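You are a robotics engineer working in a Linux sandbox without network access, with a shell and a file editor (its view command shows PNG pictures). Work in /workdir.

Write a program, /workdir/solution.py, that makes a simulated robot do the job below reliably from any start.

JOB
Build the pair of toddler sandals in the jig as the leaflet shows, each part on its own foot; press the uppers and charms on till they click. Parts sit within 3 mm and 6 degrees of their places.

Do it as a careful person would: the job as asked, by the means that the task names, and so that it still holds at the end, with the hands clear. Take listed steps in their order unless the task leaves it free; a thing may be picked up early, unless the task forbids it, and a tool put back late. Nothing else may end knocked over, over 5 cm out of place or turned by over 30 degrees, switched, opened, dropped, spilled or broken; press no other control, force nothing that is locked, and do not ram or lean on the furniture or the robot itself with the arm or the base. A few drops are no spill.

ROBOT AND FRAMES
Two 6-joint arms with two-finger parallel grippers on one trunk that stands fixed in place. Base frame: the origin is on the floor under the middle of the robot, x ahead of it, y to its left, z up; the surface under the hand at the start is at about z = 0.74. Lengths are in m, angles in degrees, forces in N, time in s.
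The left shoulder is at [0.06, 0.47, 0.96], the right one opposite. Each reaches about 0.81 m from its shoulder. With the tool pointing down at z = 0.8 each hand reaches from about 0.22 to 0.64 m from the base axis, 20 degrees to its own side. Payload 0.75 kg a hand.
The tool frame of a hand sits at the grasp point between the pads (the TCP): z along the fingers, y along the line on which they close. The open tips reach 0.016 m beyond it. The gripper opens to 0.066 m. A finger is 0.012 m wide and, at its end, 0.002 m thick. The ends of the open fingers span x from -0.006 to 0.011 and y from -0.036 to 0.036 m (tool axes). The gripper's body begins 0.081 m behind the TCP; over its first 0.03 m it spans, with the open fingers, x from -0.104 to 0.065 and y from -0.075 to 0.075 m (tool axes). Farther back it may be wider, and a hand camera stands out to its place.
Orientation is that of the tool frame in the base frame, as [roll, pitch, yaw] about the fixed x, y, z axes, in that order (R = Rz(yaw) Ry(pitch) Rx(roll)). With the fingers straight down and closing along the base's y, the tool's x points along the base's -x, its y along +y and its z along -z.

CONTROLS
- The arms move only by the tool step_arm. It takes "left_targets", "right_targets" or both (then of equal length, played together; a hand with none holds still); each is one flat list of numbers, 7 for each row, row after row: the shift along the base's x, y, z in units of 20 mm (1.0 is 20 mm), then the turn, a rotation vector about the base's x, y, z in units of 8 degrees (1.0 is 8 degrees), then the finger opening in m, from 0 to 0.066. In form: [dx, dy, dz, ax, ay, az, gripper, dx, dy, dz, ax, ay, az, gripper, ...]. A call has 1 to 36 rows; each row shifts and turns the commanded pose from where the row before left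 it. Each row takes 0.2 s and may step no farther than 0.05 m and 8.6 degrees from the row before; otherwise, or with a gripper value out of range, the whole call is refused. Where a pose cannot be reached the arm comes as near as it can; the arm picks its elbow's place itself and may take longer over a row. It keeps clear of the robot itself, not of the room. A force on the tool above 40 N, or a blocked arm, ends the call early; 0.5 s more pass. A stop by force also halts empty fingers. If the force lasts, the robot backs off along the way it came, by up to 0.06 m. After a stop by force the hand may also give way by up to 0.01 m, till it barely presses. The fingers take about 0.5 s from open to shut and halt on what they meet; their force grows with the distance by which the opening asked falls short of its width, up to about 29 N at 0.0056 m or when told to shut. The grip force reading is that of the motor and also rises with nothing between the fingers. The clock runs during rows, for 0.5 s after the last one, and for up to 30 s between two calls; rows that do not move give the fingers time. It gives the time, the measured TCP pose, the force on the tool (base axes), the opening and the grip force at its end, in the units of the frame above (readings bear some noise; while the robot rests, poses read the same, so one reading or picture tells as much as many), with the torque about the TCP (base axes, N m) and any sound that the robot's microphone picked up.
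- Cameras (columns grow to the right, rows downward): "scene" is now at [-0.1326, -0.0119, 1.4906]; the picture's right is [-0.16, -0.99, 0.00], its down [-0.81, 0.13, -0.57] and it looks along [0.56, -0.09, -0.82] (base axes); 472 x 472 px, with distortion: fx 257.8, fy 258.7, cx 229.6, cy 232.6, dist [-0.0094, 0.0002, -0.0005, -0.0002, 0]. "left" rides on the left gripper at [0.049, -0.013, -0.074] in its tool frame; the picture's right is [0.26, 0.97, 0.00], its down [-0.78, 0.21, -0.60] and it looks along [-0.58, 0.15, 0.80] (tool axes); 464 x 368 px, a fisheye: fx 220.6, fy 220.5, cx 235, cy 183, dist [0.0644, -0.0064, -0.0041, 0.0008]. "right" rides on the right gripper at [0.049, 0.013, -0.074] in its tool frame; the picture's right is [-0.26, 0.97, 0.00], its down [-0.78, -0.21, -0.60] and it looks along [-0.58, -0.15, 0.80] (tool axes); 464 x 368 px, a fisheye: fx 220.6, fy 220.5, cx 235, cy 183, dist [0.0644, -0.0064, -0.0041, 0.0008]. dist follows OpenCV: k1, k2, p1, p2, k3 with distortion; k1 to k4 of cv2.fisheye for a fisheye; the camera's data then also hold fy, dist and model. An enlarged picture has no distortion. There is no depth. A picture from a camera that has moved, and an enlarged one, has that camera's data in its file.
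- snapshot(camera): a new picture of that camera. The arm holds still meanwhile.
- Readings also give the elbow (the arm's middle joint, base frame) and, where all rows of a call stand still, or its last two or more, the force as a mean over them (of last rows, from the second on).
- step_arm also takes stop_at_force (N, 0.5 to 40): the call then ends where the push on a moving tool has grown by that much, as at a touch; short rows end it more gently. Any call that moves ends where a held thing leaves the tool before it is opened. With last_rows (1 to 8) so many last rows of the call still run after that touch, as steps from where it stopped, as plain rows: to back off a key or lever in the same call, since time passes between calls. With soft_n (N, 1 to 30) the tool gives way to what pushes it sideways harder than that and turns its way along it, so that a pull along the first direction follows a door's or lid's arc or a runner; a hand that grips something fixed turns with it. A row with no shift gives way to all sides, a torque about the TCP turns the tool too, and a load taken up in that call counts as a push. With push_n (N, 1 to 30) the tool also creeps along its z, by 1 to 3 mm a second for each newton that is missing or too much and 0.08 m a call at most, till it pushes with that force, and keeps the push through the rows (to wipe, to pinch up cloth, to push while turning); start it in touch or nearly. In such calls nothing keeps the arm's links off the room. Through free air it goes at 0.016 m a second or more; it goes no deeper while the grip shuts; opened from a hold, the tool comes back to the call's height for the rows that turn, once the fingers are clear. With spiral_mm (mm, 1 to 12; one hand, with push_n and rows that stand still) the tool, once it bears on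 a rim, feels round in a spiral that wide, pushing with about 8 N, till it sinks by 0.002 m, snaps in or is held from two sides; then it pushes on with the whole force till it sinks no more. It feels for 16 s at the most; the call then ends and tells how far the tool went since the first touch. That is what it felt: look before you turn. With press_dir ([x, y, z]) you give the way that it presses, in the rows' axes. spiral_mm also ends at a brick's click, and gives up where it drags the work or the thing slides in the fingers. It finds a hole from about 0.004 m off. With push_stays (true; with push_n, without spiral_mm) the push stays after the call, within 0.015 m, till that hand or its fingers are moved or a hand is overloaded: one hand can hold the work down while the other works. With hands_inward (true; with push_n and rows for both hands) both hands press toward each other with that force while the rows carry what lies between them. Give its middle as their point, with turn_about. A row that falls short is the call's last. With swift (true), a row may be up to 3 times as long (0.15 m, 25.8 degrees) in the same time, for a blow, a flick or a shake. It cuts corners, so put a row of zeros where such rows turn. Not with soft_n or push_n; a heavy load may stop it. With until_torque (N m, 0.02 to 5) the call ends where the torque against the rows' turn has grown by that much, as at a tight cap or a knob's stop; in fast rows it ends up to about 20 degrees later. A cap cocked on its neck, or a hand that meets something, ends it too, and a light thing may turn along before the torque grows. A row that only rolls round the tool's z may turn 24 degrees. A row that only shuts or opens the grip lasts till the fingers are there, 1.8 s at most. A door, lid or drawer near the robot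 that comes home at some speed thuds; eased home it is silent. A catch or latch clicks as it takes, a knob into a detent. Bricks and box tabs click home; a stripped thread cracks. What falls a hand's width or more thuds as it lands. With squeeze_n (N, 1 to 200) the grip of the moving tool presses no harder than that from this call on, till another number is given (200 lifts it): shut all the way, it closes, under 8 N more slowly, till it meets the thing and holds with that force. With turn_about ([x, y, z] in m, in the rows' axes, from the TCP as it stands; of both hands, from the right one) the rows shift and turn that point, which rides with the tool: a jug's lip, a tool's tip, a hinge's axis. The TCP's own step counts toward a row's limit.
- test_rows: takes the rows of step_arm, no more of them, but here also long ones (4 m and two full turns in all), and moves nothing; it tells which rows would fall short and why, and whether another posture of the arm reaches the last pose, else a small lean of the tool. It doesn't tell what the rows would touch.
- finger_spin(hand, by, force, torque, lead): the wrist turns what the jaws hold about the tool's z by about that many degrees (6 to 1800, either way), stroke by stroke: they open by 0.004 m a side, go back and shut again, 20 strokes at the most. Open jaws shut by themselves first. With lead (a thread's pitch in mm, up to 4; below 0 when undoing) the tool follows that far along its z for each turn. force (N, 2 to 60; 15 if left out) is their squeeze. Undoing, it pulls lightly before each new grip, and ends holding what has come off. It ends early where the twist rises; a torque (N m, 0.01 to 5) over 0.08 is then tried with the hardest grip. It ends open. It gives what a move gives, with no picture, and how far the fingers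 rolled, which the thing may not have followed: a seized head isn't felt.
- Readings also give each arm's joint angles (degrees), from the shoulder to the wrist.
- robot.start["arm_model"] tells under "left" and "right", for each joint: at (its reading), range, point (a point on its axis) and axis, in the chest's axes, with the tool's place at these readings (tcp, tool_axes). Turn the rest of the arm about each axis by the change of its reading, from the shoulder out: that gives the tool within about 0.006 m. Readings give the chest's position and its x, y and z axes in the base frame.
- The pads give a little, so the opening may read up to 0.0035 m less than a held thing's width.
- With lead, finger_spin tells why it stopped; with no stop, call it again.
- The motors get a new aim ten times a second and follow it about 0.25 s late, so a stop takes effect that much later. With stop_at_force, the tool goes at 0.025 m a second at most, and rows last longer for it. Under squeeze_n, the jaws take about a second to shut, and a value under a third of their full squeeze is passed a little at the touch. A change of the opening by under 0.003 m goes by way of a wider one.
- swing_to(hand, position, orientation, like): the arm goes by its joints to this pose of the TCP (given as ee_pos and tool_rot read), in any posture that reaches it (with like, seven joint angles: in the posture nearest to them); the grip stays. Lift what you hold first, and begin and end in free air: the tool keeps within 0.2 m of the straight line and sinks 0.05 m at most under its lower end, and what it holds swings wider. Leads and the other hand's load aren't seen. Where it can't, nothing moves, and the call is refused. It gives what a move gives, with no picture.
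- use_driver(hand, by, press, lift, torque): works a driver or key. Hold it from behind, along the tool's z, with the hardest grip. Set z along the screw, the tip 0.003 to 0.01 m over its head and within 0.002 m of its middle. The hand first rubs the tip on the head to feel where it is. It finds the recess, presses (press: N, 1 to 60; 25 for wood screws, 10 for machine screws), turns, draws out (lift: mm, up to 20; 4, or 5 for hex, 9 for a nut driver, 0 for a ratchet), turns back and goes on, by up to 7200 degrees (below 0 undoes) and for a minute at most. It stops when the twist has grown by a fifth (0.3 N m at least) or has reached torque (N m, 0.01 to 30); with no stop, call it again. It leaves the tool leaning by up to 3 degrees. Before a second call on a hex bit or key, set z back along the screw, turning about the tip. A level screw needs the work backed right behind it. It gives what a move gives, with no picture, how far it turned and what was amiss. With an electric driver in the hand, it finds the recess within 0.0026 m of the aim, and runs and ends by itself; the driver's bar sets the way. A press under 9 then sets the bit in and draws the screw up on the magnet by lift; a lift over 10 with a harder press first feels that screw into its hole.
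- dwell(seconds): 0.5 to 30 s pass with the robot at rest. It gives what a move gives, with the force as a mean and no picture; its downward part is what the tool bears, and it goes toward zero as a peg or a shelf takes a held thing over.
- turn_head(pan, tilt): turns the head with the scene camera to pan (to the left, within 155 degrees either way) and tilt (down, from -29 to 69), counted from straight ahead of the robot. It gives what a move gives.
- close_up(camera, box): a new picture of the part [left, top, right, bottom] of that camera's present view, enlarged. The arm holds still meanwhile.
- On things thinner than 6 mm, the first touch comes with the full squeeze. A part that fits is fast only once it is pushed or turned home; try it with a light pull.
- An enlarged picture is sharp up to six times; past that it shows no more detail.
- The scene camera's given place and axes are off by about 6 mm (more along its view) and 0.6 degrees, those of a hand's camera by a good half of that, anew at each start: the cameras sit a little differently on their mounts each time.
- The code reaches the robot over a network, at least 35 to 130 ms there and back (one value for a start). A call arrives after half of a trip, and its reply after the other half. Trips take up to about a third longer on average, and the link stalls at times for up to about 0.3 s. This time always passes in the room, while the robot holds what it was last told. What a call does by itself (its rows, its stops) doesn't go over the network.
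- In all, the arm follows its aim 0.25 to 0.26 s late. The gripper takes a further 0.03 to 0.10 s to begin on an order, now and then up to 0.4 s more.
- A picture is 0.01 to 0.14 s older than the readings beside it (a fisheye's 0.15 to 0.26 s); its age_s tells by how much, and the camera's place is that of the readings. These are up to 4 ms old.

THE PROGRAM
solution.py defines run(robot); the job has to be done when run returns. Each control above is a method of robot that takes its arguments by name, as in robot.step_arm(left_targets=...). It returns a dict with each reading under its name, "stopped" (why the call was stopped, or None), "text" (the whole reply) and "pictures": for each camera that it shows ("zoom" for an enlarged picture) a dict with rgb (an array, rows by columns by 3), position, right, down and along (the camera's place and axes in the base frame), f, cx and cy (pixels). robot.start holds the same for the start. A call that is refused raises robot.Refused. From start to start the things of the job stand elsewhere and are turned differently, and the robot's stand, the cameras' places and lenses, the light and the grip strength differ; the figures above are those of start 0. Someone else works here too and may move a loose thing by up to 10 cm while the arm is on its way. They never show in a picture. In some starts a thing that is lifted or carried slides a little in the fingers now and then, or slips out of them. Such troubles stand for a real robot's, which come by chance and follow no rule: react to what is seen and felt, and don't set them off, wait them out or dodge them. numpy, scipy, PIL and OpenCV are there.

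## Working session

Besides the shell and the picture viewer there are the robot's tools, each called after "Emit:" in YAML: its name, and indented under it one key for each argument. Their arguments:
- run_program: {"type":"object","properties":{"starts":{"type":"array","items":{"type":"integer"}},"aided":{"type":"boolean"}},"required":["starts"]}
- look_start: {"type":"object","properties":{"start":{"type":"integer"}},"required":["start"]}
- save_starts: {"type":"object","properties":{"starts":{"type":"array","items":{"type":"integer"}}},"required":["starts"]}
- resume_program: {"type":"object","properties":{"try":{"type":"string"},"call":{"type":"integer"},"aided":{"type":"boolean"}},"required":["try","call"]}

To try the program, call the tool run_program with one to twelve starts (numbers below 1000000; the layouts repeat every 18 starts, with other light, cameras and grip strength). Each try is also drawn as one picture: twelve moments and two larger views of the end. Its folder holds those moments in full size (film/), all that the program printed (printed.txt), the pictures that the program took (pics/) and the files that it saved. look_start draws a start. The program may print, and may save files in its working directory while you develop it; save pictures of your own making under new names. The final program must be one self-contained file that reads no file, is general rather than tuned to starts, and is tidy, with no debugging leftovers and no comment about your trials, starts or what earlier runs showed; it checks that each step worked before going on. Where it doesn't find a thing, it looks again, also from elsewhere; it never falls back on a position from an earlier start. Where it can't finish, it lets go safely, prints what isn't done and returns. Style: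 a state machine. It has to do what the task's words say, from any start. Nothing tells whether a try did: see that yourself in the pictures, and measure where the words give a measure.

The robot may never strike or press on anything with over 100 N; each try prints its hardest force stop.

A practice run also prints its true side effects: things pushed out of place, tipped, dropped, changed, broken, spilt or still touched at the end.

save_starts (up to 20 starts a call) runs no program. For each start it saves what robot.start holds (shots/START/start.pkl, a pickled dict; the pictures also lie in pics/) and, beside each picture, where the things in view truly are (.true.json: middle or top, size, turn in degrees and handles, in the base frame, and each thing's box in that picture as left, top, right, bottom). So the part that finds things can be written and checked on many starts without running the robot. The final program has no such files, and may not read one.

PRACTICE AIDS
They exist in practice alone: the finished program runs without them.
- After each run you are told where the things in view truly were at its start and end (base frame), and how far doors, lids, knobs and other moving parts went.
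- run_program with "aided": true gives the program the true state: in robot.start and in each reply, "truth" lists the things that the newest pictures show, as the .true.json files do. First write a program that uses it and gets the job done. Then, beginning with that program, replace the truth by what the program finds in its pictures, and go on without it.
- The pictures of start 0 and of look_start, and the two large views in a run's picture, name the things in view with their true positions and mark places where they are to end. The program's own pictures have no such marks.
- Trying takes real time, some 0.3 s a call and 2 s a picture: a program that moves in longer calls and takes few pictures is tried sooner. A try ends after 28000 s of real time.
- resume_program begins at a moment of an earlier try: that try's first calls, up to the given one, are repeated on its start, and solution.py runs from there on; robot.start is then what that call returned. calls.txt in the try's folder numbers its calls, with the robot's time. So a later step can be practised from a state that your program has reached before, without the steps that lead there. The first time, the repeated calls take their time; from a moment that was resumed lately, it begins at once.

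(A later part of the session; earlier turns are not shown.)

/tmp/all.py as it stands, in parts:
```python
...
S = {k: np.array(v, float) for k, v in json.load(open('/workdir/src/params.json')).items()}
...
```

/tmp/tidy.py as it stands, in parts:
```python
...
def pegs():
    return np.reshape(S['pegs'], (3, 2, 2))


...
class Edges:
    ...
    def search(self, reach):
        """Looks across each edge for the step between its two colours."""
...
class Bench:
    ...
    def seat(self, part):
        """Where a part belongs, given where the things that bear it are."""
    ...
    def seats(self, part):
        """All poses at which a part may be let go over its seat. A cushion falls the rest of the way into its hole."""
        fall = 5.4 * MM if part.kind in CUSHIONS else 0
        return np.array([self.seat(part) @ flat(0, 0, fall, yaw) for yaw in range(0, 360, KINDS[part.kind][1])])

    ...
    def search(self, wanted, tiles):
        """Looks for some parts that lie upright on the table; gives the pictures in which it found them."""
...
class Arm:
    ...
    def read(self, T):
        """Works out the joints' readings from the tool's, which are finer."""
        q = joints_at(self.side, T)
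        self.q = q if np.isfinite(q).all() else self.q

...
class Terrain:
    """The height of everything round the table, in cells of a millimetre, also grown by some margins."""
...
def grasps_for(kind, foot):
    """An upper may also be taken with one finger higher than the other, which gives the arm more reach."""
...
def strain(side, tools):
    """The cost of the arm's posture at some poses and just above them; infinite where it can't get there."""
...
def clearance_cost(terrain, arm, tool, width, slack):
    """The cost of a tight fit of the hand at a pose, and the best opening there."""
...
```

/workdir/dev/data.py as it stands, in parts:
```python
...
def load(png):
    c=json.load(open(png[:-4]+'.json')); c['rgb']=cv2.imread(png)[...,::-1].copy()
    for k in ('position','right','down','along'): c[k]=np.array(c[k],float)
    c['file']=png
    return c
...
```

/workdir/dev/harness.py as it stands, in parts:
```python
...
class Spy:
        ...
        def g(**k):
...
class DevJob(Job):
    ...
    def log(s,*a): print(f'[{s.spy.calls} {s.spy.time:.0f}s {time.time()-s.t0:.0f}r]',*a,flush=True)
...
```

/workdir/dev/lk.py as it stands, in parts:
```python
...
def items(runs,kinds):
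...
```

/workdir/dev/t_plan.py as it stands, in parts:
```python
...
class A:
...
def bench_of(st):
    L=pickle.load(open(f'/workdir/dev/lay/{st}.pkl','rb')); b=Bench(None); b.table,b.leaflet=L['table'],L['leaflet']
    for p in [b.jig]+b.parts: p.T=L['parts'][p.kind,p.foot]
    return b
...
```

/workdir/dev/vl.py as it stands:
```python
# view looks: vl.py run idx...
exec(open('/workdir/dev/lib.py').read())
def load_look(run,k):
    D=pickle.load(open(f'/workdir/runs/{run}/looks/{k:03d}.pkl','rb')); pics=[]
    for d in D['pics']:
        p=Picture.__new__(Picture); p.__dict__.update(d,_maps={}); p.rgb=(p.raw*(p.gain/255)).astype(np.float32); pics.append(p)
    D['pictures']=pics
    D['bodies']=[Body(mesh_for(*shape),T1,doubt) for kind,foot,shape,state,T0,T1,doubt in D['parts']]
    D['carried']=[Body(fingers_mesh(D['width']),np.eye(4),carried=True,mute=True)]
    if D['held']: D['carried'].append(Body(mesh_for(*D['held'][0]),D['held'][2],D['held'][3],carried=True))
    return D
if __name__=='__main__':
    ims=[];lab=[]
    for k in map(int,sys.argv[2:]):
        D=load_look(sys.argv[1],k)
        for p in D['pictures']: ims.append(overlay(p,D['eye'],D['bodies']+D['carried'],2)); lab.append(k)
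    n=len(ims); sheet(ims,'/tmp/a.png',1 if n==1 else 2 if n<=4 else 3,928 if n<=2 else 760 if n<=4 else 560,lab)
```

```bash
cd /workdir && sed -n 289,292p runs/028_start37/log.txt | cut -c1-250; python3 dev/vl.py 028_start37 56 57 58 59
```

```text
      settle [1.8  1.13]
[346 657s 907r] at grasp [-0.53 -0.26 -1.11 -0.17 -0.04  0.26] [ 0.9 -1.1  0.2]
[347 658s 908r] gripped 0.0 0.0253 18.7
      refresh right heel cushion 0.94 36 [-0.1  0.6]
```

View /tmp/a.png

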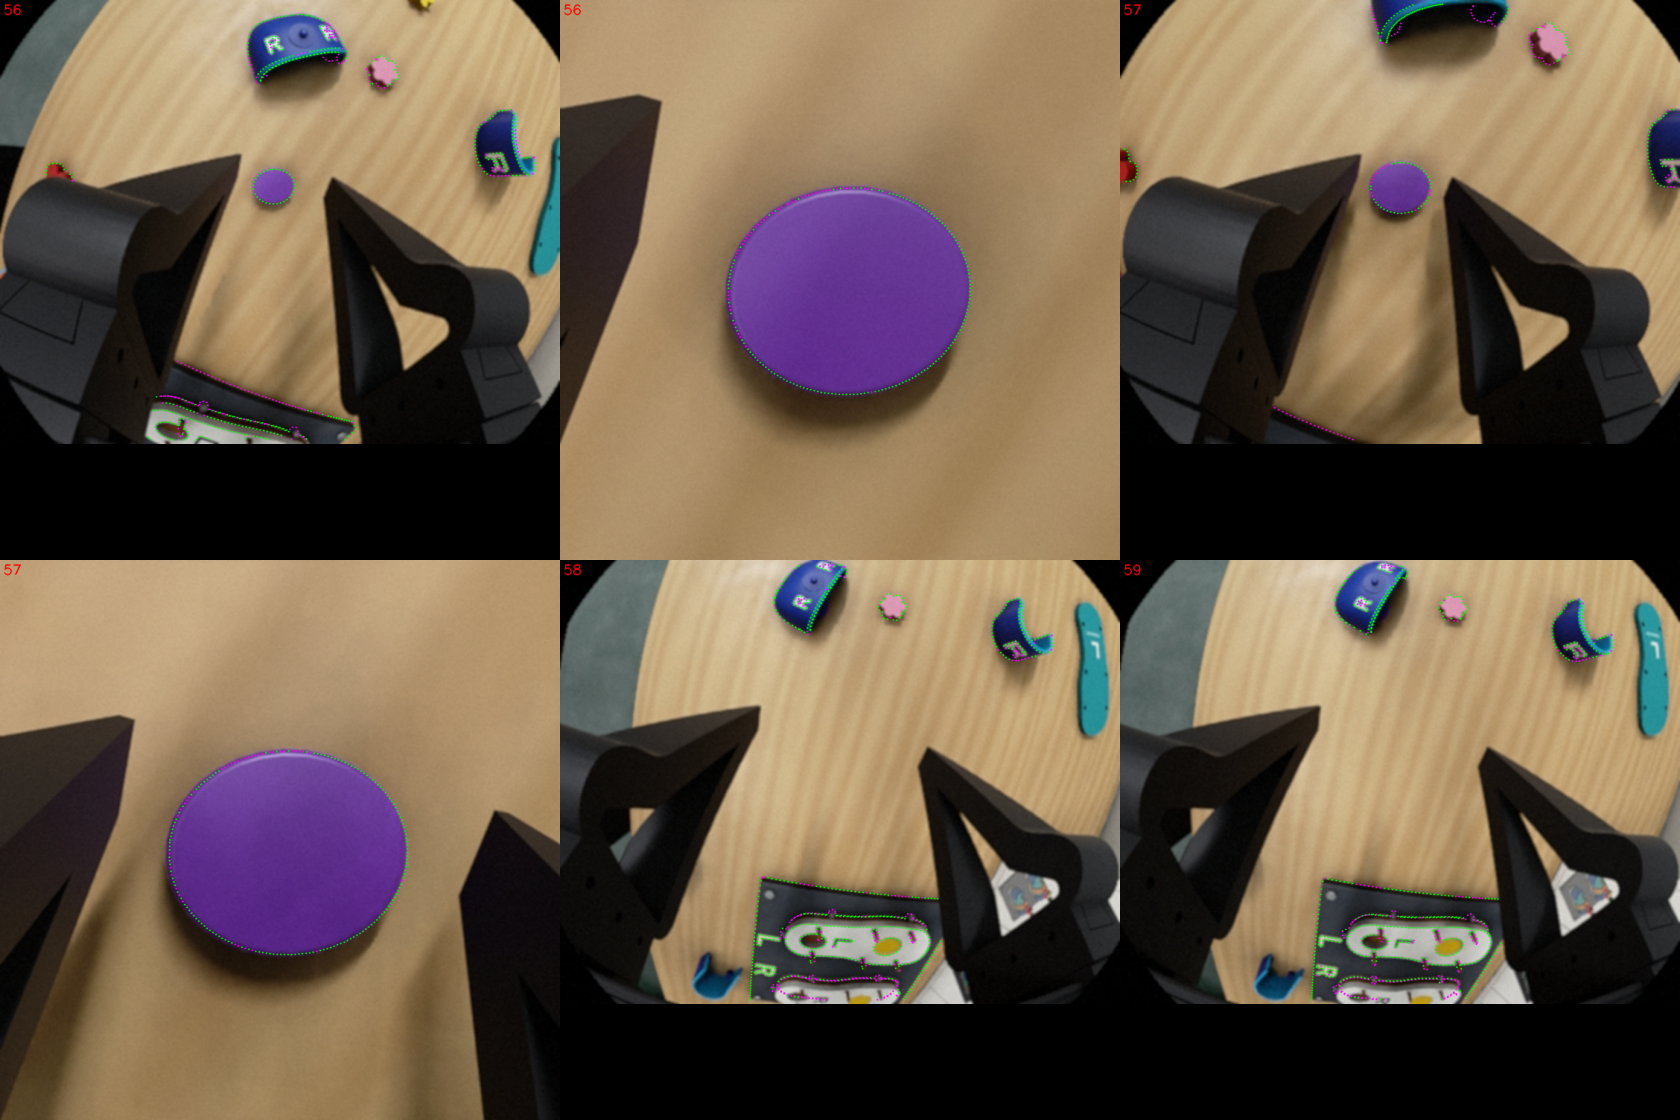

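```bash
cd /workdir && python3 - <<'E'
import glob,re,numpy as np
np.set_printoptions(precision=1,suppress=True,linewidth=200)
allz=[]
for f in sorted(glob.glob('runs/02[2-8]*/log.txt')):
    kind=None; out=[]; g=None
    for l in open(f):
        if 'CHOOSE' in l: kind='cushion' in l
        if not kind: continue
        if 'at grasp' in l: g=np.array(l.split('at grasp [')[1].split(']')[0].split(),float); 
        if 'gripped' in l:
            w=l.split('gripped')[1].split(); out.append([g[2],(float(w[0])-float(w[1]))*1e3,np.nan]); 
        if 'held ' in l and 'true-est' in l and out and 'TEXT' not in l:
            out[-1][2]=float(l.split('true-est [')[1].split(']')[0].split()[2])
    if out: print(f[5:17],' | '.join('%.1f %.1f %.1f'%tuple(o) for o in out)); allz+=out
a=np.array(allz); print(len(a),np.nanmean(a,0),np.nanstd(a,0))
E
python3 -c "
import json; S=json.load(open('src/params.json')); print(S['ball cushion'],S['heel cushion'],S['ball hole'],S['heel hole'],np.reshape(S['finger'],(-1,5))) if (np:=__import__('numpy')) else 0"
```

```text
024_start10/ -0.2 -0.9 0.8 | 0.5 -0.9 0.3 | -0.3 -25.3 nan | -0.4 -0.9 -1.0 | -0.2 -0.9 0.4
024_start11/ 1.5 -0.8 -0.1 | 1.6 -0.9 0.2 | 1.6 -0.5 nan | -0.5 -0.9 -0.8 | 0.1 -0.8 -1.8 | 0.5 -0.8 -0.5 | 0.4 -1.2 1.2
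024_start8/l -1.6 -1.1 -0.5 | -0.4 -1.1 -0.0 | -0.7 -1.2 -1.1 | -0.7 -1.1 -0.1
024_start9/l -0.3 -1.1 -1.3 | -0.2 -1.1 0.1 | -0.7 -1.1 -0.4 | 1.1 -1.4 -0.2 | -0.7 -1.1 0.1
025_start12/ 0.6 -0.9 -1.4 | -0.5 -0.8 -0.2 | -0.0 -0.9 -0.2 | -1.6 -24.6 nan | -0.2 -1.5 -1.2
025_start13/ -0.5 -1.2 -0.6 | 0.4 -1.3 0.3 | -0.6 -1.0 1.3 | -1.2 -1.1 0.1
025_start14/ -0.6 -0.9 -0.9 | -0.2 -0.9 -0.5 | -0.9 -0.9 0.6 | 0.7 -1.2 -0.3
025_start15/ -0.7 -1.0 0.4 | -0.2 -1.0 -0.0 | -0.2 -1.2 -0.9 | 1.1 -1.1 1.1 | -0.9 -1.2 -0.3
026_start0/l 0.1 -1.0 -0.8 | 0.2 -1.1 -0.5
026_start1/l -1.1 -1.2 -2.5 | -0.5 -1.2 -1.1 | -0.5 -1.1 -0.6
026_start16/ -0.6 -1.0 -0.5 | -0.3 -1.1 -0.5 | -0.3 -1.2 0.8 | -0.8 -1.2 0.0
026_start17/ 0.8 -1.1 -1.7 | -0.3 -1.1 1.1 | -0.3 -1.2 -2.3
028_start36/ 0.5 -1.0 -0.5 | -0.1 -1.0 -1.0 | 0.7 -1.0 0.3 | -0.4 -1.0 1.3 | 0.8 -1.1 -0.6
028_start37/ -0.1 -1.1 -1.2 | 0.6 -1.1 -1.3 | 0.5 -1.0 -1.3 | 0.1 -1.1 -0.4 | -1.1 -25.3 nan
028_start39/ -0.5 -1.1 -0.0 | 0.3 -1.1 0.1 | -0.1 -1.2 -0.6 | 1.1 -1.2 -0.1
028_start42/ 0.4 -0.9 0.0 | 0.0 -1.1 -0.3 | -0.3 -1.1 -1.1 | -0.7 -1.2 -0.9 | -0.1 -1.2 -0.2
70 [-0.1 -2.1 -0.4] [0.7 4.9 0.8]
[13.7, 14.7] [10.8, 12.8] [0.048, 28.743, 14.555, 15.567] [0.14, -52.123, 11.591, 13.58] [[ 1.6516e+01 -1.8750e+00  7.8320e+00 -4.0000e-03  2.1660e+00]
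 [-2.2446e+01 -1.6341e+01  1.5438e+01  4.0780e+00  1.9705e+01]
 [-3.6338e+01 -2.1478e+01  1.8319e+01  5.5150e+00  2.5053e+01]
 [-4.1444e+01 -2.3346e+01  2.3207e+01  6.0340e+00  2.5375e+01]
 [-4.5703e+01 -2.4885e+01  2.6517e+01  6.4790e+00  2.5836e+01]
 [-5.0321e+01 -2.6697e+01  2.6894e+01  6.9840e+00  2.6310e+01]
 [-5.4283e+01 -2.6414e+01  2.5095e+01  7.4040e+00  2.6753e+01]
 [-5.7017e+01 -2.4014e+01  2.2183e+01  7.9700e+00  2.7057e+01]
 [-5.8503e+01 -1.9394e+01  1.8408e+01  7.8500e+00  2.6938e+01]
 [-8.0400e+01 -1.9279e+01  1.8523e+01  7.8500e+00  2.6938e+01]]
```

```bash
cd /workdir && python3 - <<'E'
import glob,re,numpy as np
for f in sorted(glob.glob('runs/0[12][0-9]*/log.txt')):
    kind=None; out=[]; g=None
    for l in open(f):
        if 'CHOOSE' in l: kind='heel cushion' in l; m=re.search(r"\[\('(\w+)', (-?\d+)",l); lean=m and m.group(2)
        if not kind: continue
        if 'at grasp' in l: g=np.array(l.split('at grasp [')[1].split(']')[0].split(),float)
        if 'gripped' in l:
            w=l.split('gripped')[1].split(); out.append('%s L%s w%.1f→%.1f (%.1f %.1f %.1f)'%('FAIL' if float(w[0])<0.01 else '',lean,float(w[1])*1e3,float(w[0])*1e3,*g[:3]))
    if out: print(f[5:17],' | '.join(out))
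E
python3 - <<'E'
exec(open('/workdir/dev/t_plan.py').read().split("if __name__")[0])
print(pegs(), S['peg'])
arms=[A('left'),A('right')]
for st in (1,2,7,12):
  b=bench_of(st)
  for p in b.parts[:6]: p.T=b.seat(p); p.state='placed'
  for p in b.parts[6:8]:
    ter=Terrain(b,without=p); best={}
    for a in arms:
      for g in grasps_for(*p.shape):
        for T in b.seats(p):
            c=strain(a.side,T@g.T)
            if np.isfinite(c):
                c=c+clearance_cost(ter,a,T@g.T,g.width,2)[0]; ang=int(round(np.degrees(np.arctan2(g.T[1,1],g.T[0,1]))))%180
                best[ang]=min(best.get(ang,99),round(float(c),1))
    print(st,p.name,dict(sorted(best.items())))
E
```

```text
015_start0/l  L22 w24.7→23.6 (-0.2 -0.1 -0.8) |  L22 w25.3→24.2 (0.9 0.1 -0.5)
015_start1/l  L22 w25.3→21.5 (0.4 -0.2 -0.1) |  L22 w25.3→23.6 (-0.4 0.4 -0.8)
015_start3/l  L22 w25.3→24.0 (0.0 0.3 0.2)
015_start6/l  L34 w24.7→23.6 (0.4 -0.7 0.5)
020_start2/l  L22 w24.6→23.5 (-0.7 0.2 0.0) |  L28 w23.6→22.1 (0.1 1.0 0.0) |  L28 w23.6→22.3 (-0.2 0.9 1.1)
020_start4/l  L34 w24.6→23.4 (0.3 0.1 0.7) |  L22 w24.7→23.4 (-0.8 0.2 -0.5)
020_start5/l  L28 w24.6→23.6 (0.9 -0.8 -0.1) |  L28 w24.6→23.6 (1.1 -0.5 -0.1)
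020_start7/l  L22 w23.6→22.0 (-0.1 -0.7 -0.7) |  L28 w24.6→23.6 (0.4 -0.4 -0.6) |  L22 w23.6→22.5 (0.7 -0.6 -0.5)
024_start10/ FAIL L34 w25.3→0.0 (0.2 -0.2 -0.3) |  L34 w25.3→24.4 (0.3 0.3 -0.4) |  L22 w24.6→23.7 (0.9 0.4 -0.2)
024_start11/  L22 w24.6→23.8 (0.5 0.4 0.5) |  L22 w25.3→24.1 (-0.7 0.2 0.4)
024_start8/l  L34 w24.7→23.5 (-0.3 -0.6 -0.7) |  L34 w24.6→23.5 (-0.1 -0.0 -0.7)
024_start9/l  L22 w25.3→23.9 (-0.2 0.3 1.1) |  L28 w25.3→24.2 (-0.6 -0.5 -0.7)
025_start12/ FAIL L28 w24.6→0.0 (-3.8 0.6 -1.6) |  L28 w24.6→23.1 (1.7 2.0 -0.2)
025_start13/  L28 w24.6→23.6 (0.2 0.1 -0.6) |  L28 w24.7→23.6 (2.0 1.3 -1.2)
025_start14/  L22 w24.6→23.7 (0.5 -0.7 -0.9) |  L22 w24.7→23.5 (0.1 1.1 0.7)
025_start15/  L28 w21.6→20.4 (-0.6 -0.3 -0.2) |  L22 w24.6→23.5 (1.4 -0.6 1.1) |  L22 w24.7→23.5 (-1.0 -1.2 -0.9)
026_start0/l  L22 w24.6→23.5 (0.7 -0.2 0.2)
026_start1/l  L22 w24.7→23.6 (-0.6 0.2 -0.5)
026_start16/  L22 w21.6→20.4 (0.1 0.8 -0.3) |  L28 w24.7→23.5 (-0.7 -0.9 -0.8)
026_start17/  L34 w24.7→23.5 (-0.1 -0.0 -0.3)
028_start36/  L22 w24.6→23.6 (0.6 0.2 0.7) |  L22 w21.6→20.6 (0.5 0.6 -0.4) |  L22 w24.7→23.6 (0.1 0.1 0.8)
028_start37/ FAIL L28 w25.3→0.0 (-0.5 -0.3 -1.1)
028_start39/  L22 w25.3→24.1 (0.1 -0.6 -0.1) |  L28 w24.6→23.4 (0.9 1.0 1.1)
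028_start42/  L34 w24.7→23.5 (0.1 0.5 -0.7) |  L28 w25.3→24.1 (-0.4 -1.3 -0.1)
[[[-23.46  46.65]
  [ 25.14  46.77]]

 [[-24.03   5.76]
  [ 21.64   5.76]]

 [[-19.09 -50.14]
  [ 18.18 -50.38]]] [ 2.22 28.05 30.82  2.63]
1 left heel cushion {0: 99, 15: 99, 30: 99, 45: 3.5, 60: 0.5, 75: 0.4, 90: 0.4, 105: 0.4, 120: 0.5, 150: 99, 165: 99}
1 right heel cushion {0: 99, 15: 99, 30: 99, 60: 0.4, 75: 0.4, 90: 0.4, 105: 0.4, 120: 0.4, 135: 3.1, 150: 99, 165: 99}
2 left heel cushion {0: 99, 15: 99, 30: 99, 60: 0.4, 75: 0.4, 90: 0.4, 105: 0.4, 120: 0.4, 135: 2.5, 150: 99, 165: 99}
2 right heel cushion {0: 99, 15: 99, 30: 99, 45: 2.5, 60: 0.4, 75: 0.4, 90: 0.4, 105: 0.4, 120: 0.4, 135: 2.5, 150: 99, 165: 99}
7 left heel cushion {0: 99, 15: 99, 30: 99, 60: 0.4, 75: 0.4, 90: 0.4, 105: 0.4, 120: 0.4, 135: 2.5, 150: 99, 165: 99}
7 right heel cushion {0: 99, 15: 99, 30: 99, 45: 2.5, 60: 0.4, 75: 0.4, 90: 0.4, 105: 0.4, 120: 0.4, 135: 2.5, 150: 99, 165: 99}
12 left heel cushion {0: 99, 15: 99, 30: 99, 60: 0.9, 75: 1.1, 90: 0.4, 105: 0.4, 120: 0.4, 150: 99, 165: 99}
12 right heel cushion {0: 99, 15: 99, 30: 99, 60: 0.4, 75: 0.4, 90: 0.4, 105: 0.6, 120: 2.9, 150: 99, 165: 99}
```

```bash
cd /workdir; ls; ls dev src runs | head -120; wc -l src/*
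```

```text
dev
pics
runs
shots
solution.py
src
start0
dev:
base.py
bundle.py
data.py
ed.py
exp1.py
exp10.py
exp2.py
exp3.py
exp4.py
exp5.py
exp6.py
exp7.py
exp8.py
exp9.py
exp_a.py
exp_b.py
exp_drop.py
fingerfit.py
harness.py
lay
lg.sh
lib.py
lk.py
mk.py
mont.py
order.py
params_b2.json
plot.py
runbundle.py
runbundle2.py
sab1.py
src_bak1
src_bak2
src_bak3
src_bak4
src_bak5
src_bak6
src_bak7
st.py
survey.py
t_cush.py
t_cush2.py
t_cush3.py
t_fric.py
t_look.py
t_oval.py
t_oval2.py
t_oval3.py
t_oval4.py
t_oval5.py
t_oval6.py
t_oval7.py
t_oval8.py
t_oval9.py
t_plan.py
t_right.py
t_rim.py
t_rim2.py
t_rim3.py
t_slide.py
t_survey.py
t_survey2.py
tidy.py
vc.py
vl.py

runs:
002_start0
003_start0
003_start1
003_start2
003_start3
003_start4
003_start5
003_start6
003_start7
003_start8
004_start0
005_start0
006_start0
007_start0
007_start1
007_start2
008_start10
008_start11
008_start12
008_start13
008_start14
008_start15
008_start16
008_start17
008_start9
009_start0
010_start0
011_start0
012_start0
012_start1
012_start2
012_start3
013_start0
013_start2
013_start3
013_start9
014_start0
014_start1
014_start3
014_start6
015_start0
015_start1
015_start3
015_start6
016_start6
017_start6
018_start3
019_start3
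020_start2
020_start4
020_start5
020_start7
   101 src/10_geometry.py
   109 src/20_mesh.py
   179 src/30_shapes.py
   316 src/40_vision.py
   267 src/45_find.py
    56 src/50_kinematics.py
   228 src/60_bench.py
   260 src/70_arm.py
   418 src/80_plan.py
   647 src/90_job.py
     0 src/params.json
  2581 total
```

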